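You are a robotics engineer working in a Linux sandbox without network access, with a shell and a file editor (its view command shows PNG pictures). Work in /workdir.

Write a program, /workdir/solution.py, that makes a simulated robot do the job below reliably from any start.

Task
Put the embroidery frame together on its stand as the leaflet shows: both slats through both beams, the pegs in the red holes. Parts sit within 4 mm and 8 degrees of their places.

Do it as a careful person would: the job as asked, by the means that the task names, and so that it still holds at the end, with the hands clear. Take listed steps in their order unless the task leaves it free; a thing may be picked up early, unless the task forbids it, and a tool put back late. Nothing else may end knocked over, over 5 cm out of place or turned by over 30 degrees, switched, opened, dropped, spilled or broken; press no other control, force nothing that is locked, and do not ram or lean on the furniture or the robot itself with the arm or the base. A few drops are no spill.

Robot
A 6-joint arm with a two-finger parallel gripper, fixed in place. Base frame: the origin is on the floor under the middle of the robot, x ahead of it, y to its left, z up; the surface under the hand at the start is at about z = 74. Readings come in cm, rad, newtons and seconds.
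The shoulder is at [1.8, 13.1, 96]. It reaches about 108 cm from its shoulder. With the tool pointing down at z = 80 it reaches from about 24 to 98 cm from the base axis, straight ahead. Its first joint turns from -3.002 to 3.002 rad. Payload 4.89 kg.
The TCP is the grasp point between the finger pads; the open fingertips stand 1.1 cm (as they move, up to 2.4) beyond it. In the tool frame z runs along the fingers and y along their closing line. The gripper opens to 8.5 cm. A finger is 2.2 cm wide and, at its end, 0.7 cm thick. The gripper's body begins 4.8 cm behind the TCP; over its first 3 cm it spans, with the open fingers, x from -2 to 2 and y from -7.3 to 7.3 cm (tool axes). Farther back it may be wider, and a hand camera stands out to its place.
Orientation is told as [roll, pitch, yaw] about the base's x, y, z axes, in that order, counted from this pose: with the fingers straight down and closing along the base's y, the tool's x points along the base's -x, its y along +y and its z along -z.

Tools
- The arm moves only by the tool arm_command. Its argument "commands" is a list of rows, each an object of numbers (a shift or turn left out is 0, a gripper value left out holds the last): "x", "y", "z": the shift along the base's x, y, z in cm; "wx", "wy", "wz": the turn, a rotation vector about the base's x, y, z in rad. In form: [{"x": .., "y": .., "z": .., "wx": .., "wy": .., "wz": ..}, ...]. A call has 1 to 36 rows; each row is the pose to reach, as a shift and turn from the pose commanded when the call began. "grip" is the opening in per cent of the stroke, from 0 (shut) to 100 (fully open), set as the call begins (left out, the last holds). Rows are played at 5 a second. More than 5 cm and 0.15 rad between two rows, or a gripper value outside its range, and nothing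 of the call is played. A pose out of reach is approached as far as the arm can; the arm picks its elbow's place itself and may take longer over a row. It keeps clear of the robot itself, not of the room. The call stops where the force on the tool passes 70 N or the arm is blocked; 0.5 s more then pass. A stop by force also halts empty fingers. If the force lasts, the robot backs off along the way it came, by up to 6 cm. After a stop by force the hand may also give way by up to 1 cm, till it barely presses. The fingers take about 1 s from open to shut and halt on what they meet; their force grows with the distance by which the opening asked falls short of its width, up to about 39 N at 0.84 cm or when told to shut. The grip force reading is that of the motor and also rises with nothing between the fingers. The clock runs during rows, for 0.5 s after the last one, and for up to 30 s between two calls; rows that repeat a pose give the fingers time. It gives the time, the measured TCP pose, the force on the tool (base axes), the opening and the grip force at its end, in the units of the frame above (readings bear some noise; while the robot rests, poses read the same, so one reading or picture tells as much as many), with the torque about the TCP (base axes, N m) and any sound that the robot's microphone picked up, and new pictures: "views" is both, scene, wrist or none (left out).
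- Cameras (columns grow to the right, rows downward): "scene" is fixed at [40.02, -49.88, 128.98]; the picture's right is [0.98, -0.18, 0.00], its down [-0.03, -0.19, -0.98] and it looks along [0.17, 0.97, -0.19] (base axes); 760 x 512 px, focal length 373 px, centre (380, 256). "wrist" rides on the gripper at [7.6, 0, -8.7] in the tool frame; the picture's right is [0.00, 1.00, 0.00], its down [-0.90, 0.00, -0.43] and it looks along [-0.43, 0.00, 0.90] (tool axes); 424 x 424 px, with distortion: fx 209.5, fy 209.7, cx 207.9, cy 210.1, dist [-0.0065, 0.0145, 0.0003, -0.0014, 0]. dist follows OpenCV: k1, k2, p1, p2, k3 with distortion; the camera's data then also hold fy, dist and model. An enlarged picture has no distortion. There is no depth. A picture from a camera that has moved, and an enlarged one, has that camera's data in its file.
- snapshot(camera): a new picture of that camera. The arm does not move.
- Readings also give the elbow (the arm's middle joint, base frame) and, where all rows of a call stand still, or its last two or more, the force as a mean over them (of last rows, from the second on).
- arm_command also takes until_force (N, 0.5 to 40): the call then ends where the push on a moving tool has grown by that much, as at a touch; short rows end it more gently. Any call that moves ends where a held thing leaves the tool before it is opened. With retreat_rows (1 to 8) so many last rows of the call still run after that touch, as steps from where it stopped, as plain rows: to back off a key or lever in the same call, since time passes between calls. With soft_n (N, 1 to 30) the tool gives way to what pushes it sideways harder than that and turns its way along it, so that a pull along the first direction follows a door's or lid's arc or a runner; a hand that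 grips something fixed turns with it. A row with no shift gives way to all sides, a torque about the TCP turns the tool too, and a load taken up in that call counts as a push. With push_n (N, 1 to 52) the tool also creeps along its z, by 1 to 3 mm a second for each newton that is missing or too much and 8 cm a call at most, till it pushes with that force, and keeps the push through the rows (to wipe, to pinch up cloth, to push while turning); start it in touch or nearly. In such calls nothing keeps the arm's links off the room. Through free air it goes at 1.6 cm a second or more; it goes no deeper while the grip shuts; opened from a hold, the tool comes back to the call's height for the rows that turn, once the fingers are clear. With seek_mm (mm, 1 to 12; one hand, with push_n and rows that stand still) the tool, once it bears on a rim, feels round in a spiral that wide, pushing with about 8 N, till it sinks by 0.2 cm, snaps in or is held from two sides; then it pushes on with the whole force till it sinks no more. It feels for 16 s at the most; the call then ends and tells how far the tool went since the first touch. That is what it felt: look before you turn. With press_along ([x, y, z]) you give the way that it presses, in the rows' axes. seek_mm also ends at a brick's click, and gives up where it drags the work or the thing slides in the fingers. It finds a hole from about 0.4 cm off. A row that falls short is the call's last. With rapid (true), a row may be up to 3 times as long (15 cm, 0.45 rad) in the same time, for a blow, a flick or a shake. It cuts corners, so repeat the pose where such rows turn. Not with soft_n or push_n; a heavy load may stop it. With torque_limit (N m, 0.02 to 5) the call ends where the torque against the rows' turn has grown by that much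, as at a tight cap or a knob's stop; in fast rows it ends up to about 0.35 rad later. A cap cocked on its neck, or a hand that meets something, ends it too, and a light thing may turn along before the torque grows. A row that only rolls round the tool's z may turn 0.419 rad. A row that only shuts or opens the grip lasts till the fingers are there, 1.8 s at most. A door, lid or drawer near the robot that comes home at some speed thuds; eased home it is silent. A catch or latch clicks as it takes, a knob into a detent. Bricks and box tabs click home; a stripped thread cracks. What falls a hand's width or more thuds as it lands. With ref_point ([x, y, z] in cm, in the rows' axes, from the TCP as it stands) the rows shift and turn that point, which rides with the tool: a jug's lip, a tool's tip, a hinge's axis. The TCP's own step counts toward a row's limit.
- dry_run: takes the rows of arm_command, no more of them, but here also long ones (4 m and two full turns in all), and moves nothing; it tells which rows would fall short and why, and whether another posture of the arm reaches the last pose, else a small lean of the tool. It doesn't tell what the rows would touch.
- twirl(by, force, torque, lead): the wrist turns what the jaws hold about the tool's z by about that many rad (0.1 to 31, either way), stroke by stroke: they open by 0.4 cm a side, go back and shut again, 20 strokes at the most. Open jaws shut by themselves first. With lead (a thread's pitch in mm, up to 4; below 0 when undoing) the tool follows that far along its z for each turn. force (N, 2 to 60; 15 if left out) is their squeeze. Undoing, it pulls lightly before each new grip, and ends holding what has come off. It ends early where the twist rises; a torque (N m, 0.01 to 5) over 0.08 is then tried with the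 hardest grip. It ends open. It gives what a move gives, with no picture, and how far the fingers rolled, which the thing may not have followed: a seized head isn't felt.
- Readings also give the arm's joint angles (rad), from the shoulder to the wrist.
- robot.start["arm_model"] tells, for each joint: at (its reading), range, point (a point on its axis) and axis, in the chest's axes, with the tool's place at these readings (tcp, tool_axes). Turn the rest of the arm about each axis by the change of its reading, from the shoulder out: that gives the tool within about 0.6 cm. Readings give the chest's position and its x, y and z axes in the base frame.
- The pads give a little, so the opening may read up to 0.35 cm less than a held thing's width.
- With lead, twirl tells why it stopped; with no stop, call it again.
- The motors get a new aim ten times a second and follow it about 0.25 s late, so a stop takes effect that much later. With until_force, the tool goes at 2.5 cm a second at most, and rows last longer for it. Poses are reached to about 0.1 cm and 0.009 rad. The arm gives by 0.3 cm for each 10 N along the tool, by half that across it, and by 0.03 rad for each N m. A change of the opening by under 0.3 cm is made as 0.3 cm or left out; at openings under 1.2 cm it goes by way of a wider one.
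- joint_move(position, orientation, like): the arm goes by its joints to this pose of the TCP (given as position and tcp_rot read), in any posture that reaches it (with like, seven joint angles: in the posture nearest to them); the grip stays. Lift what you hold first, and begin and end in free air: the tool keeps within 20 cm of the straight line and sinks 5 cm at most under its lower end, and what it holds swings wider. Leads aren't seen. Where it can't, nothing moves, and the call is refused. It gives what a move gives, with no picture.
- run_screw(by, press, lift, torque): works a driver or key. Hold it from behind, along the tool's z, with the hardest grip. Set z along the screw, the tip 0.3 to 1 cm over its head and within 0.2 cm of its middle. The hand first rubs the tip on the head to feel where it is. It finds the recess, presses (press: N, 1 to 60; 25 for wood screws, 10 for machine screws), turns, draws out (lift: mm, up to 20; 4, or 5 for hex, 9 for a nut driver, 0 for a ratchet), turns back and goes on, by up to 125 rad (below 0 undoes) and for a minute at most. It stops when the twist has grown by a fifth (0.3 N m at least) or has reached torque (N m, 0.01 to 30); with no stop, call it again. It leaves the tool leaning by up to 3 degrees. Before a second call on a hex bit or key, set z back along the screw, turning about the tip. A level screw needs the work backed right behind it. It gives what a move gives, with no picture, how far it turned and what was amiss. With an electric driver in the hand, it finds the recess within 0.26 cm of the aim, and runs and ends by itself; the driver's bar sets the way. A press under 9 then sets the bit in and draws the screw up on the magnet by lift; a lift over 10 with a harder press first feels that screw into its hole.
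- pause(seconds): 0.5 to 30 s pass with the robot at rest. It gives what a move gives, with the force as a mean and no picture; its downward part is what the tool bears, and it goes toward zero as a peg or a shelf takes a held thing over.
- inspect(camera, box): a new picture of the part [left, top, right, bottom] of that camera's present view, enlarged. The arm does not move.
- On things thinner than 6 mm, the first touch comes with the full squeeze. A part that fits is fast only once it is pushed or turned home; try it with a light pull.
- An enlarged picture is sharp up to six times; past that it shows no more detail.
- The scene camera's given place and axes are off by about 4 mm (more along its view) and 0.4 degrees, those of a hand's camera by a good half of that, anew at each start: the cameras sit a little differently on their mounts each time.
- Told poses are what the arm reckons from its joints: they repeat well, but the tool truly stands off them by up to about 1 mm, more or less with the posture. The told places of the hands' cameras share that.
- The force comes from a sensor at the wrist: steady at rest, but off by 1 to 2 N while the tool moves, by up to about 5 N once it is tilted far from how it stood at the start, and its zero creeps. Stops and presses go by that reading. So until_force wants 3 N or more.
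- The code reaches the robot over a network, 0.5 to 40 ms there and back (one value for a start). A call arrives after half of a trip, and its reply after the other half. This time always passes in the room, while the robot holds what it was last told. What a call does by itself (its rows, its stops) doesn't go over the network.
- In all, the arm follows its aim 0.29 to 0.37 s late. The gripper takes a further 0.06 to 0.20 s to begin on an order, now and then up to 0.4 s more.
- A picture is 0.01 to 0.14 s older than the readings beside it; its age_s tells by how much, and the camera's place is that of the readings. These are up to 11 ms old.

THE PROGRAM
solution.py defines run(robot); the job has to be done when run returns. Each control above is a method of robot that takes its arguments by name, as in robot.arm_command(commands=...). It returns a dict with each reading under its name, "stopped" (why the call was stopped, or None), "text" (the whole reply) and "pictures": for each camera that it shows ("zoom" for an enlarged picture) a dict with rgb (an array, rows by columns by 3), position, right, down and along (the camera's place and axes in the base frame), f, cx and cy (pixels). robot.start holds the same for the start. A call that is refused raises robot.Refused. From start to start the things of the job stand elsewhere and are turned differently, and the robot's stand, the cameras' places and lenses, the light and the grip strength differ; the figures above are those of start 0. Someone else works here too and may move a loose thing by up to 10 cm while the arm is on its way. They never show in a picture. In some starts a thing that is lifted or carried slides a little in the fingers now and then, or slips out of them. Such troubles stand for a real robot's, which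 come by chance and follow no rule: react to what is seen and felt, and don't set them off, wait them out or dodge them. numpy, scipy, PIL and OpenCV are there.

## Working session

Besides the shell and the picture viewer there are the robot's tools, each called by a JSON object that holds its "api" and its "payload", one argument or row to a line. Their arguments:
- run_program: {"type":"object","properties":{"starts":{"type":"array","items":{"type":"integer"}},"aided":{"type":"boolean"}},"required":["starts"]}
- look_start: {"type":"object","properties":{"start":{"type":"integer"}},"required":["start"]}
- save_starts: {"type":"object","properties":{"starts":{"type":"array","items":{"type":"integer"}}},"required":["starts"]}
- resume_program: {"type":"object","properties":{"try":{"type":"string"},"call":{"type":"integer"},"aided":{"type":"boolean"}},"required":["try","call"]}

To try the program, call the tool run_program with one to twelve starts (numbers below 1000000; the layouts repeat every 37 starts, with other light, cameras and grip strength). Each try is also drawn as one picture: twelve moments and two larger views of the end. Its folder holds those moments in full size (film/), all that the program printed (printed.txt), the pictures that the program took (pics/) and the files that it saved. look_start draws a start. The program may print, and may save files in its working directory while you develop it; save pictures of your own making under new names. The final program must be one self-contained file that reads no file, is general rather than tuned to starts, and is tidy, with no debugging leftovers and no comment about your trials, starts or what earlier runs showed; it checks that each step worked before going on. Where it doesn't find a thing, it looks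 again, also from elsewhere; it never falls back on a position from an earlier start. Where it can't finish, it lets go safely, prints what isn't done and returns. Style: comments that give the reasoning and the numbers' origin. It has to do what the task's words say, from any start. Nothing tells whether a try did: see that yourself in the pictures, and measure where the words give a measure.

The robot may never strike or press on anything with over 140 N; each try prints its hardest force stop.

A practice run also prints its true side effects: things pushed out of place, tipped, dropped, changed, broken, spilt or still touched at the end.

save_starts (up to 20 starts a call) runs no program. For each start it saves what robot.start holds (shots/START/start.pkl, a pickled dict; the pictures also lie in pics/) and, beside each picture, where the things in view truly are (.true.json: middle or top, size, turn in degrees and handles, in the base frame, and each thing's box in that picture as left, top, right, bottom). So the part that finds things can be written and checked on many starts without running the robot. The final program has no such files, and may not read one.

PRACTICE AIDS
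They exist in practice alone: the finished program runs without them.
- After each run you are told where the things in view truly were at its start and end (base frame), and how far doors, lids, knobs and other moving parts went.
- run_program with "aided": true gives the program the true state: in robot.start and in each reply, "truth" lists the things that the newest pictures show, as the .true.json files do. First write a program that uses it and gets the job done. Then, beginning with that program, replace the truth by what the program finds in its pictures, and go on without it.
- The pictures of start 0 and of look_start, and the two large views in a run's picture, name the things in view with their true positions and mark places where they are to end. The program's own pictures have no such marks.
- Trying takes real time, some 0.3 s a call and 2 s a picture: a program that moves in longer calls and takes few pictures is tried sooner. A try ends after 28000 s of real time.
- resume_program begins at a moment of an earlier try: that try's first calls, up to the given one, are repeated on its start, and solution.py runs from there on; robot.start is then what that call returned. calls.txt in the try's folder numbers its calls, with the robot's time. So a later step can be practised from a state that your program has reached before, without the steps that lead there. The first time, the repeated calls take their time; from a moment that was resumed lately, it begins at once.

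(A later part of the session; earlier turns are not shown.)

```bash
cd /workdir && cat src/50_bench.py
```

```text
# ----------------------------------------------------------------------------
# The bench: where things are, and where there is room
# ----------------------------------------------------------------------------

HEADROOM = TABLE_Z + 10.5       # above the finished frame (9 cm) and whatever lies about
ROBOT_BODY = Thing(Shape("robot", BLOCK.patches, [((-25, 22), (-25, 25), (0, 115))]), pose())

# A place in the frame is a shape, an end of the stand (x) and a side of it (y).
PLACES = ([(BEAM, 0, side) for side in (-1, 1)] + [(SLAT, end, 0) for end in (-1, 1)]
          + [(PEG, end, side) for end in (-1, 1) for side in (-1, 1)])


def on_table(radius, angle):
    """A point at the table's level, by its distance and bearing from the arm's base."""
    return SHOULDER + radius * heading(angle) + (TABLE_Z - SHOULDER[2]) * UP


def bulk(gap, shape=None, in_hand=None):
    """Balls in the tool's axes for the hand, and for a part in it."""
    hand = hand_balls(round(min(gap, FULL_GAP), 1))
    if shape is None:
        return hand
    return np.vstack([hand, np.c_[apply(in_hand, shape.filling), np.zeros(len(shape.filling))]])


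def lowest(tool, balls):
    return (apply(tool, balls[:, :3])[:, 2] - balls[:, 3]).min()


def above(tool, balls):
    """The pose straight above at which the hand is clear of all low things."""
    return shifted(tool, max(HEADROOM - lowest(tool, balls), 0) * UP)


def depth_in(hull, points):
    """How far inside an outline on the table each point lies."""
    return -(points[:, :2] @ hull.equations[:, :2].T + hull.equations[:, 2]).max(1)


def coincide(a, b):
    """Whether two things take up so much of the same room that they have to be one."""
    return np.mean(a.gap_to(b.spine()) < 0.4) > 0.3


def is_gone(view, part):
    """Whether a view shows a part's place, but not the part."""
    points = part.spine()
    labels = view.label_at(view.project(points))
    shown = labels != HAND
    for other in view.things:
        shown &= other.entry(view.eye, points) > 1
    colours = [patch.colour for patch in part.shape.patches]
    return shown.mean() > 0.6 and np.isin(labels[shown], colours).mean() < 0.4


class Bench:
    def __init__(self):
        self.fixtures, self.loose = [], []
        self.fitted = {}                # the part in each filled place
        self.green = np.zeros(MAP_CELLS.shape[:2], np.uint8)
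        self.table = self.fence = None
        self.misses = []                # poses of the tool that were tried in vain

    @property
    def settled(self):
        return self.fixtures + list(self.fitted.values())

    @property
    def things(self):
        return self.settled + self.loose

    @property
    def stand(self):
        return next((thing for thing in self.fixtures if thing.shape is STAND), None)

    def map_table(self, views):
        """Note where bare table shows. Walls may stand right behind it, so the arm keeps over it."""
        bare = (from_above(views, TABLE_Z) == GREEN).astype(np.uint8)
        self.green |= cv2.morphologyEx(bare, cv2.MORPH_OPEN, np.ones((5, 5)))
        self.table = ConvexHull(MAP_CELLS[self.green > 0])
        self.fence = ConvexHull(np.vstack([self.table.points[self.table.vertices], (SHOULDER + circle(50))[:, :2]]))

    def study(self, views):
        self.map_table(views)
        # What was known stands, unless something else matches the views better.
        fixtures = self.fixtures + find_fixtures(views)
        for thing in fixtures:
            thing.share = fit([thing], views, RESTING)
            if thing.shape is STAND and thing.axis @ (thing.position - SHOULDER) < 0:
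                thing.pose = reversed_ends(thing.pose)      # its x is counted away from the robot
        self.fixtures = list({thing.shape: thing for thing in sorted(fixtures, key=lambda thing: thing.share)}.values())
        for view in views:
            self.note_parts(view)
        for view in views:
            self.note_strays(view)

    def in_reach(self, part):
        away = np.hypot(*(part.position - SHOULDER)[:2])
        return depth_in(self.table, part.spine()).max() > -3 and away < ARM_LENGTH + HAND_LENGTH + 5

    def is_missing(self, kind):
        known = sum(thing.kind is kind and thing.share > SURE for thing in self.things)
        return known < sum(place[0] is kind for place in PLACES)

    def note_strays(self, view):
        """While a bar is missing, look for one that is partly hidden or lies on the wrong side."""
        missing = [kind for kind in (BEAM, SLAT) if self.is_missing(kind)]
        if missing:
            found = find_parts(view, self.things, guessers=[lone_ring_guesses] * (SLAT in missing))
            for part in filter(self.in_reach, found + find_by_wood(view, self.things + found, missing)):
                self.loose = [old for old in self.loose if not coincide(old, part) or old.share > part.share]
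                if not any(coincide(old, part) for old in self.things):
                    self.loose.append(part)
        view.things = self.things

    def note_parts(self, view, least=LIKELY):
        """Bring the loose parts up to date with a view; gives those that it shows."""
        found = list(filter(self.in_reach, find_parts(view, self.settled, least)))
        kept, stale = [], []
        for old in self.loose:
            twins = [new for new in found if coincide(old, new)]
            if not twins and not is_gone(view, old):
                kept.append(old)
            elif len(twins) == 1 and distance(old.pose, twins[0].pose) < 3 and (
                    old.share * old.sharpness > twins[0].share * twins[0].sharpness) and (
                    distance(old.pose, twins[0].pose) < 0.8 or old.shape is PEG and old.share > twins[0].share):
                kept.append(old)        # it has not moved, and was seen better before
                stale += twins
        self.loose = kept + [part for part in found if part not in stale]
        return found

    def goal(self, place):
        """The pose of the part in a place, from what carries it as that truly lies."""
        shape, end, side = place
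        if shape is BEAM:
            return self.stand.pose @ pose((0, side * CRADLE_Y, CRADLE_FLOOR + BEAM_HALF[2]))
        if shape is SLAT:
            a, b = (apply(self.pose_in((BEAM, 0, k)), end * SLOT_X * EX) for k in (-1, 1))
            return flat_pose((a + b) / 2, bearing(b - a))
        return self.pose_in((SLAT, end, 0)) @ upright((side * RING_X, 0, SLAT_HALF[2]))

    def pose_in(self, place):
        return self.fitted[place].pose if place in self.fitted else self.goal(place)

    def sits_in(self, part, place, views):
        """Measure a part from the pose that it should have, and tell whether it is there; the task allows 4 mm."""
        shape, end, _ = place
        goal, wanted = part.pose, apply(part.pose, shape.filling)
        part.share = fit([part], views, ANYHOW)
        # A slat's height is hard to judge, but outside its slots it would be 2 cm higher or lower.
        rise = np.abs(apply(part.pose, shape.filling) - wanted)[:, 2].max()
        if part.share < SURE or rise > (1.0 if shape is SLAT else 0.35):
            return False
        # Its height being as it should be, it is measured best as resting there.
        part.pose = shifted(goal, (part.position - goal[:3, 3]) * (1, 1, 0))
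        part.slack = STANDING if shape is PEG else RESTING
        fit([part], views, part.slack)
        # Till it is pegged, a slat has to leave its red holes free of the beams.
        unpegged = shape is SLAT and not any((PEG, end, side) in self.fitted for side in (-1, 1))
        return (np.linalg.norm(apply(part.pose, shape.filling) - wanted, axis=1).max() < 0.35
                and not (unpegged and abs((part.position - goal[:3, 3]) @ part.axis) > 0.27))

    def review(self, views):
        """Note which places the views show filled; gives the parts that have left theirs.

        Beams carry slats and slats carry pegs, so each kind is judged only once the one before is complete.
        """
        amiss = {}
        for shape in (BEAM, SLAT, PEG):
            places = [place for place in PLACES if place[0] is shape]
            for place in places:
                part = Thing(shape, self.goal(place), ANYHOW)
                others = [thing for thing in self.things if thing.kind is not shape or not coincide(thing, part)]
                for view in views:
                    view.things = others
                if self.sits_in(part, place, views):
                    self.fitted[place] = part
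                    self.loose = [thing for thing in self.loose if thing in others]
                elif place in self.fitted:
                    amiss[place] = part
            if amiss or not all(place in self.fitted for place in places):
                break
        return amiss

    def slot_of(self, part):
        """The place to which a bar is tied: a slat by the slot it is in, a beam by slats in it; or None."""
        for place in PLACES[:4]:
            if place[0] is part.shape and place not in self.fitted:
                line = apply(inverse(self.goal(place)), part.spine())
                off = np.hypot(*line[:, 1:].T)
                if part.shape is BEAM and any(other[0] is SLAT for other in self.fitted) and off.max() < 3:
                    return place
                if part.shape is SLAT and ((np.abs(np.abs(line[:, 0]) - CRADLE_Y) < BEAM_HALF[1]) & (off < 0.8)).any():
                    return place
        return None

    def hindrances(self, part, place):
        """Loose parts to be moved first: those that lie on this one, and those that it would come to cover."""
        shadow = Thing(place[0], shifted(self.goal(place), -CRADLE_FLOOR * UP))
        for other in self.loose:
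            spine = other.spine()
            lies_on = part.gap_to(spine - (other.shape.bounds[1, 2] + 0.4) * UP).min() < 0 < part.gap_to(spine).min()
            lies_below = place[0] is not PEG and shadow.gap_to(spine).min() < (4 if other.shape is PEG else 2)
            if other is not part and (lies_on or lies_below):
                yield other

    def is_covered(self, part):
        """Whether the frame reaches over a part, so that lifting that would lift the frame."""
        rises = np.arange(2 * part.shape.bounds[1, 2] + 0.2, 8, 0.6)
        column = (apply(part.pose, part.shape.filling) + rises[:, None, None] * UP).reshape(-1, 3)
        return abs(part.axis[2]) < 0.8 and any(thing.gap_to(column).min() < -0.1 for thing in self.fitted.values())

    def levelled(self, part):
        """The pose of a part once it is raised to lie level: true in its slot, or just clear of the ground."""
        place = self.slot_of(part)
        if place:
            goal = self.goal(place)
            along = goal[:3, 0] * np.sign(goal[:3, 0] @ part.axis)
            middle = goal[:3, 3] + ((part.position - goal[:3, 3]) @ along) * along
        else:
            along, ground = heading(bearing(part.axis)), ground_under(part.spine(), self.fixtures).max()
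            middle = np.r_[part.position[:2], ground + part.shape.bounds[1, 2] + 0.25]
        return pose(middle, turn_between(part.axis, along) @ part.pose[:3, :3])

    def slides(self, part, lengths):
        """(direction, length) of the level shifts that a part has room for, the shortest first."""
        body, threaded = apply(part.pose, part.shape.filling) + 0.2 * UP, self.slot_of(part)
        around = [part] + [self.fitted[place] for place in PLACES[:2] if threaded and place in self.fitted]
        turns = np.linspace(0, 2 * np.pi, 2 if threaded else 8 if part.shape is PEG else 4, endpoint=False)
        for length, turn in itertools.product(lengths, turns):
            way = heading(bearing(part.axis) + turn)
            swept = (body + np.linspace(0.5, length, 8)[:, None, None] * way).reshape(-1, 3)
            if self.gaps(swept, around).min() > -0.1:
                yield way, length

    def failures_at(self, tool):
        return sum(distance(tool, other) < 1.5 and angle_between(tool, other) < 0.2 for other in self.misses)

    def gaps(self, points, without=(), horizon=9.0):
        """Each point's distance from the nearest thing or wall, as far as the horizon."""
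        gaps = np.minimum(horizon, depth_in(self.fence, points))
        for thing in self.things + [ROBOT_BODY]:
            if thing not in without:
                own = apply(inverse(thing.pose), points)
                near = ((own > thing.shape.bounds[0] - horizon) & (own < thing.shape.bounds[1] + horizon)).all(1)
                # The leaflet is thin card and only roughly measured: it gets a wider berth.
                gaps[near] = np.minimum(gaps[near], thing.gap_to(points[near]) - 1.0 * (thing.shape is LEAFLET))
        return gaps

    def room(self, tool, balls, without=(), spare=0.5):
        """The least distance of hand and wrist from anything; -1 if they cannot be there."""
        posture = Posture(tool)
        if posture.spare < spare or min(lowest(tool, balls), lowest(pose(), posture.balls)) < TABLE_Z:
            return -1.0
        return min((self.gaps(apply(tool, balls[:, :3]), without, 7.5) - balls[:, 3]).min(),
                   (self.gaps(posture.balls[:, :3], without) - posture.balls[:, 3]).min())

    def room_along(self, tools, balls, without=(), least=0.0):
        """The least room at these poses; it is not looked into further once there is too little."""
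        room = np.inf
        for tool in tools:
            room = min(room, self.room(tool, balls, without))
            if room < least:
                return -1.0
        return room

    def room_down(self, tool, balls, without=(), least=0.0):
        """The least room on the way straight down to a pose, in steps no thicker than a slat."""
        return self.room_along([tool] + straight(tool, above(tool, balls), 0.8), balls, without, least)

    def route(self, start, goal, balls, middle=None):
        """A free way between two poses above the low things: direct, higher, or drawn in; or None.

        A part that slips has to land on the table, so the way bulges outward where that
        keeps the middle of a held part (given in the tool's axes) farther from the edge.
        """
        a, b = round_base(start), round_base(goal)

        def through(stops):
            return [tool for leg in zip([a] + stops, stops + [b]) for tool in swing(*leg)]

        def risk(out):
            points = np.array([apply(tool, middle) for tool in [start] + through(bulges[out])])
            return out / 4 - min(depth_in(self.table, points).min(), 12)

        bulges = {out: [(a + b) / 2 + np.r_[out, np.zeros(5)]] * (out > 0) for out in (0, 5, 10, 15)}
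        detours = [bulges[out] for out in ([0] if middle is None else sorted(bulges, key=risk))]
        detours += [[np.r_[min(p[0], radius), p[1], max(a[2], b[2]) + rise, p[3:]] for p in (a, b)]
                    for rise in (0, 6, 14, 24) for radius in (110, 88, 80, 68, 55)]
        spare = min(0.7, Posture(start).spare, Posture(goal).spare) - 0.2
        margin = min(1.1, self.room(start, balls, (), spare), self.room(goal, balls, (), spare)) - 0.1
        for path in map(through, detours):
            if all(lowest(tool, balls) > HEADROOM - 0.5 and self.room(tool, balls, (), spare) > margin for tool in path):
                return path
        return None

    def free_spots(self, part):
        """Where a part can be laid by: a slat across the beams, else on bare table in easy reach."""
        # A bar that lies on the wrong side is set on its lower edge, well past its tipping point.
        _, half_width, half_height = part.shape.bounds[1]
        roll = np.arctan2(half_width, half_height) + 0.2 if part.shape in RIGHTED else 0.0
        lying = pose((half_width * np.sin(roll) + half_height * np.cos(roll)) * UP, rot(roll * EX))
        if part.kind is SLAT and all((BEAM, 0, side) in self.fitted for side in (-1, 1)):
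            for x, way in itertools.product((0, -3, 3), (-1, 1)):
                yield self.stand.pose @ flat_pose((x, 0, BEAM_TOP), way * np.pi / 2) @ lying
        spots = sorted((on_table(radius, angle) for radius in range(52, 86, 4) for angle in np.arange(-np.pi, np.pi, 0.06)),
                       key=lambda spot: np.linalg.norm(spot - part.position))
        # The margin is for the fingers, and for a peg that rolls a little; on a crowded table less has to do.
        for margin in (5, 3):
            bare = cv2.erode(self.green, np.ones((margin + 2, margin + 2)))
            for spot, turn in itertools.product(spots, (0.6, -0.6, 1.2, -1.2, 1.9, -1.9, 2.6, -2.6)):
                place = flat_pose(spot, bearing(spot - SHOULDER) + turn) @ lying
                line = Thing(part.shape, place).spine()
                cells = np.rint(line[:, :2]).astype(int) + MAP_HALF
                if (bare[cells[:, 0], cells[:, 1]].all() and self.gaps(line, [part]).min() > margin
                        and min(self.stand.gap_to(line).min(), depth_in(self.table, line).min()) > 2 * margin):
                    yield place
```

```bash
cd /workdir && cat src/60_plans.py
```

```text
# ----------------------------------------------------------------------------
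# Choosing how to take a part
# ----------------------------------------------------------------------------

SLAT_START = 25.8       # a slat this far out of its place has its tip just before the first beam
SLAT_REAR = -12.4       # fingers that hold a slat here are still outside the frame when it is home
SNUG = 0.12             # the least room that the fingers are given
DETOUR = 4.4            # what it costs to lay a part by and take it anew


class Hold:
    """A way to hold a part that lies along x, with the tool's pose in the part's axes.

    The pads sit at along and aside, with their lowest corner at depth. The fingers lean
    forward by pitch and sideways by roll, and come askew by skew (degrees; 90 is end to end).
    """

    def __init__(self, shape, cost, along, depth, pitch, roll=0, skew=0, aside=0.0):
        self.cost, self.along = cost, along
        self.width = np.ptp(shape.bounds[:, int(abs(skew) != 90)])
        pitch, roll, skew, askew = np.radians([pitch, roll, skew, (skew + 45) % 90 - 45])
        fingers, forward = np.sin(pitch) * EX - np.cos(pitch) * UP, np.cos(pitch) * EX + np.sin(pitch) * UP
        # The last 2.2 cm of a pad are a square; this is its middle.
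        middle = (depth + 1.1 * (np.cos(pitch) + abs(np.sin(pitch)))) * UP
        tool = pose(middle - (fingertip(self.width) - 1.1) * fingers,
                    np.c_[forward, np.cross(fingers, forward), fingers])
        self.tool = pose((along, aside, 0), rot(roll * EX) @ rot(skew * UP)) @ tool
        self.span = self.width / np.cos(askew) + 2.2 * abs(np.tan(askew))


def by_cost(holds):
    return sorted(holds, key=lambda hold: hold.cost)


# Holds that will do for fitting. A beam is taken near its middle. A slat is taken at its
# rear end; if that would start out of reach, farther forward, and the grip is shifted
# on the way. A peg is taken by its head with the fingers leaning toward the pin, so
# that they still point downward once it is stood up.
FITTING_HOLDS = {
    BEAM: by_cost(Hold(BEAM, abs(along) / 4 + abs(pitch) / 20 + 2 * (depth > 0), along, depth, pitch)
                  for along in (0, -3, 3, -6, 6) for depth in (-0.25, 0.55) for pitch in (0, 15, -15, 30)),
    SLAT: by_cost(Hold(SLAT, abs(pitch) / 10 + 4 * (depth + 0.9) + (along > SLAT_REAR), along, depth, pitch)
                  for along in (SLAT_REAR, -6) for depth in (-0.9, -0.6, -0.28) for pitch in (0, 10, -10, 20, -20, -28)),
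    PEG: by_cost(Hold(PEG, abs(pitch - 50) / 10 + 3 * (along < -2), along, -0.56, pitch)
                 for along in (-2.0, -2.4) for pitch in (50, 43, 57, 36)),
}

# Holds that only serve to bring a part to where it can be taken properly.
FETCHING_HOLDS = {
    shape: by_cost(Hold(shape, abs(along - centre) / 5 + abs(pitch) / 25 + abs(roll) / 10 + abs(skew) % 180 / 10 + k,
                        along, depth, pitch, roll, skew)
                   for along in alongs for k, depth in enumerate(depths) for pitch in (0, 20, -20, 40, -40)
                   for roll in rolls for skew in skews)
    for shape, centre, alongs, depths, rolls, skews in (
        (BEAM, 0, (0, -5, 5, -9, 9), (-0.25, 0.55), (0, 10, -10, 20, -20), (0,)),
        (SLAT, 0, (0, -5, 5, -12.4, 12.4), (-0.9, -0.5, -0.28), (0, 10, -10, 20, -20, 28, -28), (0,)),
        (PEG, -1.5, (-1.5, -0.5, -2.5), (-0.56, -0.3, -0.12), (0, 7, -7, 14, -14), (0, 25, -25)),
        (TOPPLED_BEAM, 0, (0, -5, 5), (0.55,), (0, 10, -10, 20, -20), (0, 180)),
        (SLAT_ON_EDGE, 0, (0, -5, 5, -9, 9), (0.0,), (0, 10, -10, 20, -20), (0, 180)))}

# A peg that has rolled up against something leaves no room at its side, but at its ends.
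FETCHING_HOLDS[PEG] = by_cost(FETCHING_HOLDS[PEG] + [
    Hold(PEG, 3 + abs(aside) + abs(pitch) / 25, (PEG_PIN - PEG_HEAD) / 2, -0.5, pitch, 0, skew, aside)
    for aside in (0, 0.7, -0.7) for pitch in (0, 20, -20, 40, -40) for skew in (90, -90)])


def lying_frames(part):
    """The poses of a part that look alike and that a hold may be counted from."""
    if part.shape is PEG and abs(part.axis[2]) > 0.8:
        return [nudged(part.pose, (0, 0, 0, turn, 0, 0)) for turn in np.radians(np.arange(0, 360, 30))]
    if part.shape is PEG:
        side = unit(np.cross(UP, part.axis))
        return [pose(part.position, np.c_[part.axis, side, np.cross(part.axis, side)])]
    return [part.pose] + [reversed_ends(part.pose)] * (part.shape not in RIGHTED)


def goal_frames(shape, goal, side):
    """The poses that fill a place. The hand comes to a peg's hole from inside the frame."""
    if shape is PEG:
        return [nudged(goal, (0, 0, 0, np.pi * (side > 0) + turn, 0, 0))
                for turn in np.radians([0, 15, -15, 28, -28, 40, -40])]
    return [goal, reversed_ends(goal)]


Plan = collections.namedtuple("Plan", "cost frame hold gap way_out goal")


@contextlib.contextmanager
def supposed(part, place):
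    """Reckon for a while as if a part lay elsewhere."""
    here, part.pose = part.pose, place
    try:
        yield
    finally:
        part.pose = here


def cost_of(plan):
    return plan.cost if plan else np.inf


def crowding(room):
    """What it costs to work with little room."""
    return 4 * max(0.75 - room, 0) if room > SNUG else np.inf


def straining(tool):
    """What it costs to work near the end of the arm's reach."""
    return 0.3 * max(4 - Posture(tool).spare, 0)


def ways_out(bench, part):
    """Lists of motions after which a part can be lifted: one under the frame is levelled and drawn out."""
    if not bench.is_covered(part):
        return [[]]
    level, found = bench.levelled(part), {}
    raising = level @ inverse(part.pose)
    with supposed(part, level):
        for way, length in bench.slides(part, (2.5, 4, 7, 10, 14, 18, 23, 28)):
            with supposed(part, shifted(level, (length - 1.0) * way)):
                if not bench.is_covered(part):
                    found.setdefault(tuple(way), [raising, shifted(raising, length * way)])
    return list(found.values())


def ways_to_take(bench, part, hold, exits=([],)):
    """A plan, as yet without a goal, for each way round that a hold can be had and one of the exits followed."""
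    for frame in lying_frames(part):
        tool, shut, (room, gap) = frame @ hold.tool, bulk(hold.span), (-np.inf, None)
        if Posture(tool).spare < 0.5:
            continue
        for play in (0.8, 0.5, 0.25):
            opening = hold.span + 2 * play
            if room < play:
                room, gap = max((room, gap), (min(play, bench.room_down(tool, bulk(opening), [part])), opening))
        # On the way out and up the fingers are shut, and may not catch on anything either.
        for motions in exits if room > SNUG else ():
            stops = [tool] + [motion @ tool for motion in motions]
            path = [step for a, b in zip(stops, stops[1:]) for step in straight(a, b, 0.8)]
            if min(bench.room_along(path, shut, [part]), bench.room_down(stops[-1], shut, [part])) >= 0:
                cost = hold.cost + crowding(room) + straining(tool) + 2 * bench.failures_at(tool)
                yield Plan(cost, frame, hold, gap, [motion @ frame for motion in motions], None)
                break


def cost_to_leave(bench, part, hold, goal, run_up=0.0):
    """What it costs to bring a held part to its goal, lengthwise for the last run_up, and let go."""
    hand, start = bulk(hold.span + 1.0), shifted(goal @ hold.tool, -run_up * goal[:3, 0])
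    tool = shifted(goal @ hold.tool, (SLAT_REAR - hold.along) * bool(run_up) * goal[:3, 0])
    room = bench.room_down(tool, hand, [part])
    if run_up and room > SNUG:
        room = min(room, *(bench.room(step, hand, [part]) for step in straight(start, tool, 3.0)))
    if run_up == SLAT_START and room > SNUG:
        room = min(room, bench.room_down(start, bulk(hold.span, SLAT, inverse(hold.tool)), [part]))
    return crowding(room) + max(straining(tool), straining(start))


def plan_fitting(bench, part, goals):
    """The best way to take a part and fit it, or None."""
    best, threaded = None, bench.slot_of(part)
    exits = [[bench.levelled(part) @ inverse(part.pose)] * (part.shape is SLAT)] if threaded else ways_out(bench, part)
    for hold in FITTING_HOLDS.get(part.shape, []) if exits else []:
        if hold.cost >= cost_of(best):
            break
        ways = sorted(ways_to_take(bench, part, hold, exits), key=cost_of)
        for way, goal in itertools.product(ways if threaded else ways[:1], goals):
            run_up = SLAT_START * (part.shape is SLAT)
            if threaded and way.frame[:3, 0] @ goal[:3, 0] < 0:
                continue
            if threaded and run_up:     # it can only slide on from where it is
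                run_up = (goal[:3, 3] - way.frame[:3, 3]) @ goal[:3, 0]
                if run_up < hold.along - SLAT_REAR - 1:
                    continue
            cost = way.cost + cost_to_leave(bench, part, hold, goal, run_up)
            if cost < cost_of(best):
                best = way._replace(cost=cost, goal=goal)
    return best


def least_cost(bench, part, goals):
    """What fitting would cost if the part lay as handily as can be."""
    least = np.inf
    for hold, goal in itertools.product(FITTING_HOLDS[part.kind], goals):
        if hold.cost < least:
            least = min(least, hold.cost + cost_to_leave(bench, part, hold, goal, SLAT_START * (part.kind is SLAT)))
    return least


def plan_fetching(bench, part, goals=(), limit=np.inf):
    """A way to lay a part by, where fitting it then costs less than the limit; or None."""
    ways, exits = [], [] if part.shape is BEAM and bench.slot_of(part) else ways_out(bench, part)
    for hold in FETCHING_HOLDS[part.shape] if exits else []:
        if len(ways) >= 4 and hold.cost >= ways[3].cost:
            break
        ways = sorted(ways + list(ways_to_take(bench, part, hold, exits)), key=cost_of)
    for spot in itertools.islice(bench.free_spots(part), 300 * bool(ways)):
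        way = next((way for way in ways[:4] if cost_to_leave(bench, part, way.hold, spot) < 1), None)
        with supposed(part, spot):
            if way and (not goals or part.shape in RIGHTED or cost_of(plan_fitting(bench, part, goals)) < limit):
                return way._replace(goal=spot)
    return None


def ways_to_push(bench, part, way, length):
    """(opening, start, end) of the tool for pushing a part straight along, low down, with the fingertips."""
    body = apply(part.pose, part.shape.filling)
    target = np.r_[body.mean(0)[:2], body[:, 2].min() + 0.25]
    for aside, lean, quarters in itertools.product((0, 1, -1), (0, 0.5, -0.5, 0.85, 1.05), range(4)):
        # Leaning far, the lower finger of an open hand is a blade that reaches under the frame.
        gap = FULL_GAP if lean > 0.6 and quarters % 2 else 0.0
        hand, rotation = bulk(gap), rot(-lean * EY) @ rot(quarters * np.pi / 2 * UP) @ DOWN
        heights = hand[:, :3] @ rotation[2]
        edge = hand[heights < heights.min() + 0.1, :3].mean(0)
        # Along a wall, the hand keeps a little to the other side and leans that way.
        rotation = rot(bearing(way) * UP) @ rot(-0.25 * aside * EX) @ rotation
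        touch = pose(target + aside * 0.7 * np.cross(UP, way) + abs(aside) * 0.25 * UP - rotation @ edge, rotation)
        while part.gap_to(apply(touch, hand[:, :3])).min() < 0.1:
            touch = shifted(touch, -0.2 * way)
        end = shifted(touch, length * way)
        for start in (shifted(touch, -back * way) for back in (0.5, 2, 4, 7)):
            if bench.room_along([end] + straight(end, start, 0.8), hand, [part], SNUG) < 0:
                break
            if bench.room_down(start, hand, (), SNUG) > 0 and not bench.failures_at(start):
                yield gap, start, end


def plan_shoving(bench, part):
    """For a part that the fingers cannot get round: a push that frees it, or at least shifts it; or None."""
    best = None
    for way, length in bench.slides(part, () if bench.slot_of(part) else (1.2, 2.2, 3.5, 6, 10)):
        if depth_in(bench.table, part.spine() + length * way).min() > 4:
            push = next(ways_to_push(bench, part, way, length), None)
            best = push or best
            with supposed(part, shifted(part.pose, (length - 0.7) * way)):
                if push and not bench.is_covered(part) and any(
                        any(ways_to_take(bench, part, hold)) for hold in FETCHING_HOLDS[part.shape][:60]):
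                    return push
    return best
```

```bash
cd /workdir && cat src/70_job.py
```

```text
# ----------------------------------------------------------------------------
# The job
# ----------------------------------------------------------------------------

FIRM = 8.0          # N; more than any part weighs or rubs, for moves on which nothing should be met
MAX_TROUBLES = 25

# How far a held part may have slid. A peg's distance from the camera is hard to judge,
# for its round sides gleam, so that is left as the table gave it.
IN_HAND = {BEAM: (1.0, 0.3, 0.5, 0.03, 0.1, 0.03), SLAT: (1.0, 0.3, 0.5, 0.05, 0.1, 0.03),
           PEG: (0.5, 0.2, 1e-3, 1e-4, 1e-4, 0.1)}


def viewpoints(target, away, spin, slant):
    """Poses from which the camera looks at a point: from above at a slant, then more and more outward."""
    upright_camera = rot(np.arccos(CAMERA[2, 2]) * EY) @ DOWN
    for turn, tilt in itertools.product((0, 0.8, -0.8), (0, 0.2, 0.4, 0.6, 0.8, 1.0)):
        rotation = (rot(slant) @ rot(bearing(target - SHOULDER) * UP) @ rot(-tilt * EY)
                    @ rot(wrapped(spin + turn) * UP) @ upright_camera)
        yield pose(target - rotation @ (CAMERA[:3, 3] + away * CAMERA[:3, 2]), rotation)


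class Job:
    def __init__(self, robot):
        self.arm, self.bench = Arm(robot), Bench()
        self.home = round_base(self.arm.pose)[1]    # the bearing at which the table lies
        self.calibrated = False
        self.troubles = 0

    # ---- moving about ----

    def load(self):
        arm = self.arm
        return bulk(arm.gap, arm.held.shape, arm.in_hand) if arm.held else bulk(FULL_GAP)

    def rise(self):
        if not self.arm.feel(above(self.arm.aim, self.load()), force=FIRM):
            raise Trouble("the hand caught on something on its way up")

    def travel(self, goal):
        """Rise, and swing over to above the goal; an empty hand opens on the way."""
        arm = self.arm
        self.rise()
        path = self.bench.route(arm.aim, above(goal, self.load()), self.load(), arm.held and arm.in_hand[:3, 3])
        if path is None:
            raise Trouble("there is no free way")
        if not arm.follow(path, gap=None if arm.held else FULL_GAP):
            raise Trouble("the arm was stopped on its way")

    def bring(self, place, pace=GUARDED, force=TOUCH):
        """Move the held part straight to a pose; True if nothing was met."""
        return self.arm.feel(place @ inverse(self.arm.in_hand), pace, force)

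    # ---- looking ----

    def viewpoint(self, target, away, spin=0.0, slant=np.zeros(3)):
        """A free pose to look from, or None; the slant (a rotation vector) is lessened where room is short."""
        return next((tool for share in (1.0, 0.5, 0.0) for tool in viewpoints(target, away, spin, share * slant)
                     if self.bench.room(tool, self.load()) > 2 and lowest(tool, self.load()) > HEADROOM), None)

    def look(self, target, away, radius, *how):
        """A picture of a ball round the target."""
        tool = self.viewpoint(target, away, *how)
        if tool is None:
            raise Trouble("there is no room to look from")
        self.travel(tool)
        return self.arm.picture(self.bench.things, target, radius)

    def scan(self, *how, least=LIKELY):
        """Look, and bring the bench up to date with what shows."""
        view = self.look(*how)
        self.bench.map_table([view])
        self.bench.note_parts(view, least)
        self.bench.note_strays(view)
        return view

    def survey(self):
        """Sweep the camera over the table, to either side for as long as the table goes on."""
        arm, views = self.arm, []
        # From here the picture spans the table from 35 cm out to beyond reach. Each
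        # further survey stands a little elsewhere, to see behind what hid something.
        radius, height, lean = ((55, 115, -0.08), (66, 111, 0.12), (48, 108, -0.2))[self.troubles % 3]
        for way in (1, -1):
            for step in range(way < 0, 8):
                angle = self.home + 0.33 * (way * step + (0, 0.3, -0.3, 0.5)[self.troubles % 4])
                if step:
                    ahead = [on_table(r, angle + way * a) for r in range(50, 100, 4) for a in np.linspace(-0.04, 0.2, 5)]
                    if max((view.label_at(view.project(ahead)) == GREEN).mean() for view in views) < 0.1:
                        break
                lookout = np.array([radius, angle, height, 0, lean, 0])
                if self.bench.fence is not None:
                    self.travel(from_base(*lookout))
                elif not arm.follow(swing(round_base(arm.aim), lookout), gap=FULL_GAP):
                    raise Trouble("the arm was stopped on its way")
                views.append(arm.picture([]))
        self.bench.study(views)
        if not self.calibrated:
            self.calibrate()
            self.bench.loose = []
            self.bench.study(views)
        if self.bench.stand is None:
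            raise Trouble("the stand is not to be seen")

    def calibrate(self):
        """Views of one bar from all sides and from near and far tell how the camera truly sits."""
        bars = [part for part in self.bench.loose if part.shape is not PEG and part.slack is RESTING]
        if not bars:
            raise Trouble("no beam or slat is to be seen")
        bar = min(bars, key=lambda part: abs(np.hypot(*(part.position - SHOULDER)[:2]) - 60))
        views = [self.look(bar.position, away, 19, spin)
                 for away, spin in ((42, -2.5), (26, -1.3), (34, 0), (26, 1.3), (42, 2.5))]
        fit([bar], views, RESTING, ROUGHLY + (0.1, 0.1), self.arm.lens)
        if min(fit([bar], [view], (1e-3,) * 6, (0.1,)) for view in views) < SURE:
            self.arm.lens.seat = CAMERA
            raise Trouble(f"the views of the {bar.shape.name} do not agree")
        self.calibrated = True

    def look_closely(self, part):
        """The part as near views show it, with what lies around it; None if it is not there."""
        bench, (away, radius) = self.bench, (26, 14) if part.shape is PEG else (30, 20)
        for spin in (0, 1.3):
            view = self.scan(part.position, away, radius, spin)
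            near = [other for other in bench.loose if other.kind is part.kind and distance(other.pose, part.pose) < 4]
            if not near:
                return None
            part, views = min(near, key=lambda other: distance(other.pose, part.pose)), [view]
            part.share = fit([part], views, part.slack)
            if part.share < 0.9 or part.slack is ANYHOW or part.shape in RIGHTED or self.troubles > 2:
                # How high it lies, how it leans and where its strip is shows only from its two sides.
                along = heading(bearing(part.axis) + spin * (part.shape is PEG))
                views += [self.look(part.position, away, radius, spin, k * along) for k in (0.65, -0.65)]
                part.share = fit([part], views, part.slack, ROUGHLY[1:] + (0.1,))
                if part.shape is PEG and part.share < 0.8:
                    find_peg_anyhow(part, views)
                if part.shape is TOPPLED_BEAM and blue_on_side(views, part, -1) > blue_on_side(views, part, 1):
                    part.pose = reversed_ends(part.pose)
            if part.share > SURE:
                part.slack = RESTING if part.slack is ANYHOW else part.slack
                # From one side alone, it may have been noted twice, at different heights.
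                bench.loose = [other for other in bench.loose
                               if other is part or other.kind is not part.kind or not coincide(other, part)]
                return part
        bench.loose.remove(part)
        return None

    def seek(self, kind, likely):
        """While a part is missing, look from nearer: at a likely place, into the frame, all over the table."""
        bench, stand, turn = self.bench, self.bench.stand, 0.3 * (self.troubles % 3 - 1)
        spots = [on_table(radius, angle) for radius in (55, 80) for angle in np.arange(-np.pi, np.pi, 0.3) + turn / 3]
        spots = sorted((spot for spot in spots if depth_in(bench.table, spot[None])[0] > -5),
                       key=lambda spot: np.linalg.norm(spot - likely))
        sights = [(spot, turn) for spot in [likely * (1, 1, 0) + TABLE_Z * UP] + spots]
        sights[1:1] = [(stand.position + 2 * UP, 0, 0.75 * heading(bearing(stand.axis) + turn + side * np.pi / 2))
                       for side in range(4)]
        for target, *how in sights:
            if bench.is_missing(kind) and self.viewpoint(target, 33, *how) is not None:
                # Anything red of about a peg's size is worth a closer look now.
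                self.scan(target, 33, 24, *how, least=0.15 if kind is PEG else LIKELY)
                for part in list(bench.loose):
                    if part.kind is kind and part.share < SURE and part in bench.loose:
                        self.look_closely(part)

    def check_frame(self):
        """Measure the stand and what is in it, from above and at a slant; again if anything seems amiss."""
        bench, views = self.bench, []
        middle = bench.stand.position + CRADLE_FLOOR * UP
        for spin, slant in ((0, 0), (1.3, 0.45), (-1.3, -0.45)):
            views.append(self.look(middle, 36, 20, spin, slant * heading(bearing(bench.stand.axis) + 0.5)))
            if fit([bench.stand], views, RESTING, ROUGHLY) < LIKELY:
                raise Trouble("the stand is not where it was")
            if len(views) > 1 and not (amiss := bench.review(views)):
                return
        for place, part in amiss.items():
            del bench.fitted[place]
            if part.share > LIKELY:
                bench.loose.append(part)
        raise Trouble(f"a {part.shape.name} does not sit in its place")

    def measure(self, part, slack):
        """Correct the pose of the part before or in the fingers."""
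        things = self.bench.things + [part] * (part is self.arm.held)
        view = self.arm.picture(things, *((part.position, 4.0) if part.shape is PEG else ()))
        # Of a bar that was shifted lengthwise, half of the outline still matches.
        least = SURE if part.shape in (BEAM, SLAT) else LIKELY
        if all(fit([part], [view], freedom, ROUGHLY[1:] + (0.1,)) < least for freedom in (slack, ANYHOW)):
            raise Trouble(f"the {part.shape.name} is not where it was")
        return view

    def gauge(self):
        """Measure how the held part sits in the fingers by now, and see that the stand is still below."""
        arm = self.arm
        view = self.measure(arm.held, IN_HAND[arm.held.shape])
        arm.in_hand = inverse(arm.pose) @ arm.held.pose
        labels = view.label_at(view.project(apply(self.bench.stand.pose, STAND.filling)))
        if (labels == GREEN).sum() > 0.15 * (labels != HAND).sum() + 100:
            raise Trouble("the stand is not where it was")

    # ---- taking and leaving ----

    def close_on(self, part, hold):
        arm = self.arm
        arm.set_gap(0)
        if abs(arm.gap - hold.width) > 0.4:
            raise Trouble(f"the fingers did not close on the {part.shape.name}")
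        arm.held, arm.in_hand = part, inverse(arm.pose) @ part.pose

    def take(self, part, plan):
        arm = self.arm
        part.pose = plan.frame
        self.travel(part.pose @ plan.hold.tool)
        self.measure(part, part.slack)
        tool = part.pose @ plan.hold.tool
        if distance(part.pose, plan.frame) > 0.8:
            raise Trouble(f"the {part.shape.name} has moved")
        self.bench.misses.append(tool)      # till it has worked
        # A touch within the last 3 mm is the fingertips meeting what the part lies on.
        if not arm.feel(tool, gap=plan.gap):
            if distance(arm.pose, tool) > 0.3:
                raise Trouble(f"the fingers met something above the {part.shape.name}")
            arm.feel(shifted(arm.aim, 0.12 * UP), force=FIRM)
        self.measure(part, part.slack)
        if distance(part.pose @ plan.hold.tool, arm.pose) > 0.6:
            raise Trouble(f"the {part.shape.name} has moved")
        self.close_on(part, plan.hold)
        self.bench.loose.remove(part)
        for place in plan.way_out:
            if not self.bring(place, force=FIRM):
                raise Trouble(f"the {part.shape.name} is caught in the frame")
            self.gauge()
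        self.bench.misses.pop()

    def release(self):
        part, self.arm.held = self.arm.held, None
        self.arm.set_gap(self.arm.gap + 1.0)
        return part

    def lay_by(self, spot):
        """Set the held part down on a free spot."""
        self.travel(spot @ inverse(self.arm.in_hand))
        if self.bring(shifted(spot, 0.8 * UP)):
            self.bring(shifted(spot, -0.3 * UP), CREEP)
        part = self.release()
        if part.shape in RIGHTED:       # it tips over as the lower finger is drawn from under it
            self.arm.feel(nudged(self.arm.aim, (0, 0, -3.5, 0, 0, 0)), force=FIRM)
            self.scan(spot[:3, 3], 34, 24)
        else:
            part.pose, part.slack, part.sharpness = spot, RESTING, 0.0
            self.bench.loose.append(part)

    def let_go(self):
        """Leave the hand empty and above everything, whatever it was doing."""
        arm, bench = self.arm, self.bench
        if arm.held and bench.slot_of(arm.held):
            # A slat stays in the beams if they bear its middle; otherwise it is drawn out.
            out = (arm.held.position - bench.stand.position) @ arm.held.axis
            if abs(out) > CRADLE_Y:
                self.bring(shifted(arm.held.pose, (np.sign(out) * SLAT_START - out) * arm.held.axis), force=FIRM)
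        if arm.held and (bench.slot_of(arm.held) or bench.is_covered(arm.held)):
            bench.loose.append(self.release())
        if arm.held:
            self.rise()
            for spot in bench.free_spots(arm.held):
                if bench.room_down(spot @ inverse(arm.in_hand), bulk(arm.gap + 1.0)) > 0.5:
                    self.lay_by(spot)
                    break
        if arm.held:
            arm.feel(shifted(arm.aim, (TABLE_Z - lowest(arm.aim, self.load())) * UP))
            self.release()
        elif lowest(arm.aim, bulk(arm.gap)) < HEADROOM - 0.5:
            arm.set_gap(max(arm.gap, arm.opening))
        self.rise()

    # ---- fitting ----

    def lay_beam(self, plan, _):
        """A cradle is only 2 mm longer than the beam: one end goes in first and feels for its wall."""
        arm, goal, tilt = self.arm, plan.goal, np.radians(3)
        along, across = goal[:3, 0], goal[:3, 1]
        low_edge = BEAM_HALF * (1, 0, -1)
        if self.bench.slot_of(arm.held):    # with slats through it, it is raised no more than it has to be
            hover = CRADLE_WALL + 0.4
        else:
            hover = 3.5
            self.travel(goal @ inverse(arm.in_hand))
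        for aside in (0, 0.15, -0.15, 0.3, -0.3):
            self.bring(shifted(goal, hover * UP), force=FIRM)
            self.gauge()
            tilted = shifted(swung(goal, apply(goal, low_edge), tilt * across),
                             0.6 * UP - 0.35 * along + aside * across)
            if self.bring(shifted(tilted, 1.0 * UP)) and self.bring(tilted, CREEP):
                arm.feel(shifted(arm.aim, 0.9 * along), CREEP)
                arm.feel(swung(arm.aim, apply(arm.held.pose, low_edge), -tilt * across), CREEP)
                if self.bring(shifted(arm.held.pose, (goal[2, 3] - 0.7 - arm.held.position[2]) * UP), CREEP):
                    break       # there is nothing under it
                # With an end on a wall it would be higher; from a wall's chamfer it slides in.
                if arm.held.position[2] < goal[2, 3] + 0.45:
                    return
            arm.feel(shifted(arm.aim, 1.5 * UP), force=FIRM)
        raise Trouble("the beam does not go into its cradle")

    def enter_slot(self, before):
        """Push the slat's tip into the slot that lies just ahead of this pose."""
        arm, along, tip = self.arm, before[:3, 0], SLAT_HALF[0] * EX
        pivot = apply(before, tip - 2 * CRADLE_Y * EX)      # where the other beam may hold it
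        # The slot's middle is 1 mm above that of a slat that rests in it. If the tip is
        # blocked there, it is tried a little higher, lower, and to either side.
        for up, aside in ((0.1, 0), (0.35, 0), (-0.2, 0), (0.1, 0.35), (0.1, -0.35), (0.65, 0), (-0.5, 0)):
            aim = swung(before, pivot, (aside * UP - up * before[:3, 1]) / (2 * CRADLE_Y))
            if not self.bring(aim, force=FIRM):
                break       # to go on would shift the stand
            # The arm's angles are good to 0.005 rad, which is over 1 mm at the tip.
            trim = apply(aim, tip) - apply(arm.held.pose, tip)
            if np.linalg.norm(trim) < 0.4:
                aim = shifted(aim, trim)
                self.bring(aim, force=FIRM)
            went_on = self.bring(shifted(aim, 2.5 * along), 2 * CREEP, 1.5 * TOUCH)
            self.gauge()
            if went_on and self.bench.slot_of(arm.held):
                return
            arm.feel(shifted(arm.aim, ((before[:3, 3] - arm.held.position) @ along - 0.1) * along), force=FIRM)
        raise Trouble("the slat does not go into its slot")

    def thread_slat(self, plan, _):
        """Push the slat through one beam and the other, till it stands out evenly."""
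        arm, goal, along = self.arm, plan.goal, plan.goal[:3, 0]

        def still_out():
            return (goal[:3, 3] - arm.held.position) @ along

        if not self.bench.slot_of(arm.held):
            start = shifted(goal, -SLAT_START * along)
            self.travel(start @ inverse(arm.in_hand))
            self.gauge()
            if not self.bring(start):
                raise Trouble("something lies in the slat's way")
            self.gauge()
        for mouth in (SLAT_START, SLAT_START - 2 * CRADLE_Y):
            if still_out() > mouth - 2.5:
                self.enter_slot(shifted(goal, -mouth * along))
        if plan.hold.along > SLAT_REAR:     # both beams bear it by now
            slat = self.release()
            if not arm.feel(shifted(arm.aim, (SLAT_REAR - plan.hold.along) * along)):
                raise Trouble("the fingers caught on the slat")
            self.close_on(slat, plan.hold)
        if not self.bring(goal, force=FIRM):
            raise Trouble("the slat sticks in the beams")
        self.gauge()
        self.bring(shifted(arm.held.pose, still_out() * along), CREEP, FIRM)

    def pin_to_hole(self, slat, side):
        """With the pin's tip resting on the slat, one picture tells how far off the hole is."""
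        peg, hole, seen = self.arm.held, (side * RING_X, 0, SLAT_HALF[2]), Thing(SLAT, slat.pose)
        view = self.arm.picture([thing for thing in self.bench.things if thing is not slat] + [peg], peg.position, 4.0)
        if fit([seen], [view], (1.0, 1.0, 1e-3, 1e-4, 1e-4, 1e-4)) < LIKELY:
            return np.zeros(3)
        points = [apply(seen.pose, hole), apply(peg.pose, PEG_PIN * EX)]
        return np.subtract(*view.on_plane(view.project(points), points[0][2]))

    def set_peg(self, plan, place):
        """Lower the pin into its hole; the height at which it is stopped tells what it met."""
        arm, goal, (_, end, side) = self.arm, plan.goal, place
        slat = self.bench.fitted[SLAT, end, 0]
        inward = -side * slat.axis
        self.travel(goal @ inverse(arm.in_hand))
        if not self.bring(shifted(goal, (PEG_PIN + 0.9) * UP)):
            raise Trouble("something stands over the red hole")
        aim = goal
        for attempt in range(8):
            self.gauge()
            self.bring(shifted(aim, (PEG_PIN + 0.5) * UP), force=FIRM)
            # A firm push lets the pin's chamfer slide into a hole that it only half meets.
            if self.bring(shifted(aim, -0.8 * UP), CREEP, FIRM):
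                break       # there is nothing under it
            # The head passes the beam by half a millimetre. If it lands on it, the pin is
            # 4 mm deep in the hole already and can draw the slat inward. That height is
            # too near to that of a pin on the slat to tell them apart, so both are drawn.
            for _ in range(3):
                if 0.4 < arm.held.position[2] - goal[2, 3] < PEG_PIN + 0.3:
                    arm.feel(shifted(arm.aim, 0.12 * inward + 0.05 * UP), CREEP)
                    arm.feel(shifted(arm.aim, (goal[2, 3] - 0.3 - arm.held.position[2]) * UP), CREEP)
            if arm.held.position[2] - goal[2, 3] < 0.4:
                return
            miss = self.pin_to_hole(slat, side)
            if arm.held.position[2] - goal[2, 3] > PEG_PIN + 0.6 or np.linalg.norm(miss) > 1.5:
                break
            if np.linalg.norm(miss) < 0.1 or attempt > 3:
                miss = miss + 0.15 * heading(2.4 * attempt)
            aim = pose(arm.held.position + miss + (goal[2, 3] - arm.held.position[2]) * UP, goal[:3, :3])
            arm.feel(shifted(arm.aim, (goal[2, 3] + PEG_PIN + 0.9 - arm.held.position[2]) * UP), force=FIRM)
        raise Trouble("the peg does not go into its hole")

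    def fetch(self, part, goals=(), limit=np.inf):
        """Lay a part by, if there is a way to; tells whether there was."""
        plan = plan_fetching(self.bench, part, goals, limit)
        if plan:
            self.take(part, plan)
            self.lay_by(plan.goal)
        return plan is not None

    def shove(self, part):
        """Push a part out of a tight spot, if there is a way to; tells whether there was."""
        arm, plan = self.arm, plan_shoving(self.bench, part)
        if plan:
            gap, start, end = plan
            self.travel(start)
            self.bench.misses.append(start)
            self.bench.loose.remove(part)
            if arm.feel(start, gap=gap):
                arm.feel(end, 2 * CREEP, FIRM)
                arm.feel(start, force=FIRM)
            self.scan(part.position + (end - start)[:3, 3] / 2, 30, 24)
        return plan is not None

    def advance(self, place):
        """Fit the handiest part into a place, or do one thing that has to come before that."""
        bench, (shape, _, side) = self.bench, place
        goals = goal_frames(shape, bench.goal(place), side)

        def effort(part):
            return (bench.slot_of(part) != place, part.share < SURE, len(list(bench.hindrances(part, place))),
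                    cost_of(plan_fitting(bench, part, goals)))

        if not any(part.kind is shape for part in bench.loose):
            self.seek(shape, bench.stand.position)
        for part in sorted((part for part in bench.loose if part.kind is shape), key=effort):
            for other in list(bench.hindrances(part, place)):
                other = self.look_closely(other)
                if other is None or other in bench.hindrances(part, place) and self.fetch(other):
                    return
            part = self.look_closely(part)
            if part is None:
                return
            if bench.slot_of(part) not in (None, place):
                continue
            plan, limit = plan_fitting(bench, part, goals), least_cost(bench, part, goals) + DETOUR
            if cost_of(plan) > limit and self.fetch(part, goals, limit - 1):
                return
            if plan:
                self.take(part, plan)
                {BEAM: self.lay_beam, SLAT: self.thread_slat, PEG: self.set_peg}[shape](plan, place)
                bench.fitted[place] = self.release()
                self.check_frame()
                return
            if self.fetch(part, goals) or self.shove(part):
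                return
        raise Trouble(f"no {shape.name} is to be had")

    def carry_on(self):
        """Take up the job from what is seen now."""
        self.let_go()
        self.survey()
        self.check_frame()
        dropped, self.arm.dropped = self.arm.dropped, None
        if dropped:     # unseen, it might lie in the way
            self.seek(dropped.kind, dropped.position)
        for place in PLACES:
            for _ in range(8):
                if place not in self.bench.fitted:
                    self.advance(place)
            if place not in self.bench.fitted:
                raise Trouble(f"no {place[0].name} could be brought to hand")


def run(robot):
    job = Job(robot)
    while job.troubles < MAX_TROUBLES:
        try:
            job.carry_on()
            break
        except Exception as trouble:    # a refused call or an unreadable picture as well
            print(f"Looking again, for {trouble}.")
            job.troubles += 1
    try:
        job.let_go()
    except Exception as trouble:
        print(f"The hand could not be drawn back: {trouble}.")
    missing = [place[0].name for place in PLACES if place not in job.bench.fitted]
    print(f"Not done; still to be fitted: {', '.join(missing)}." if missing else "The frame is put together.")
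```

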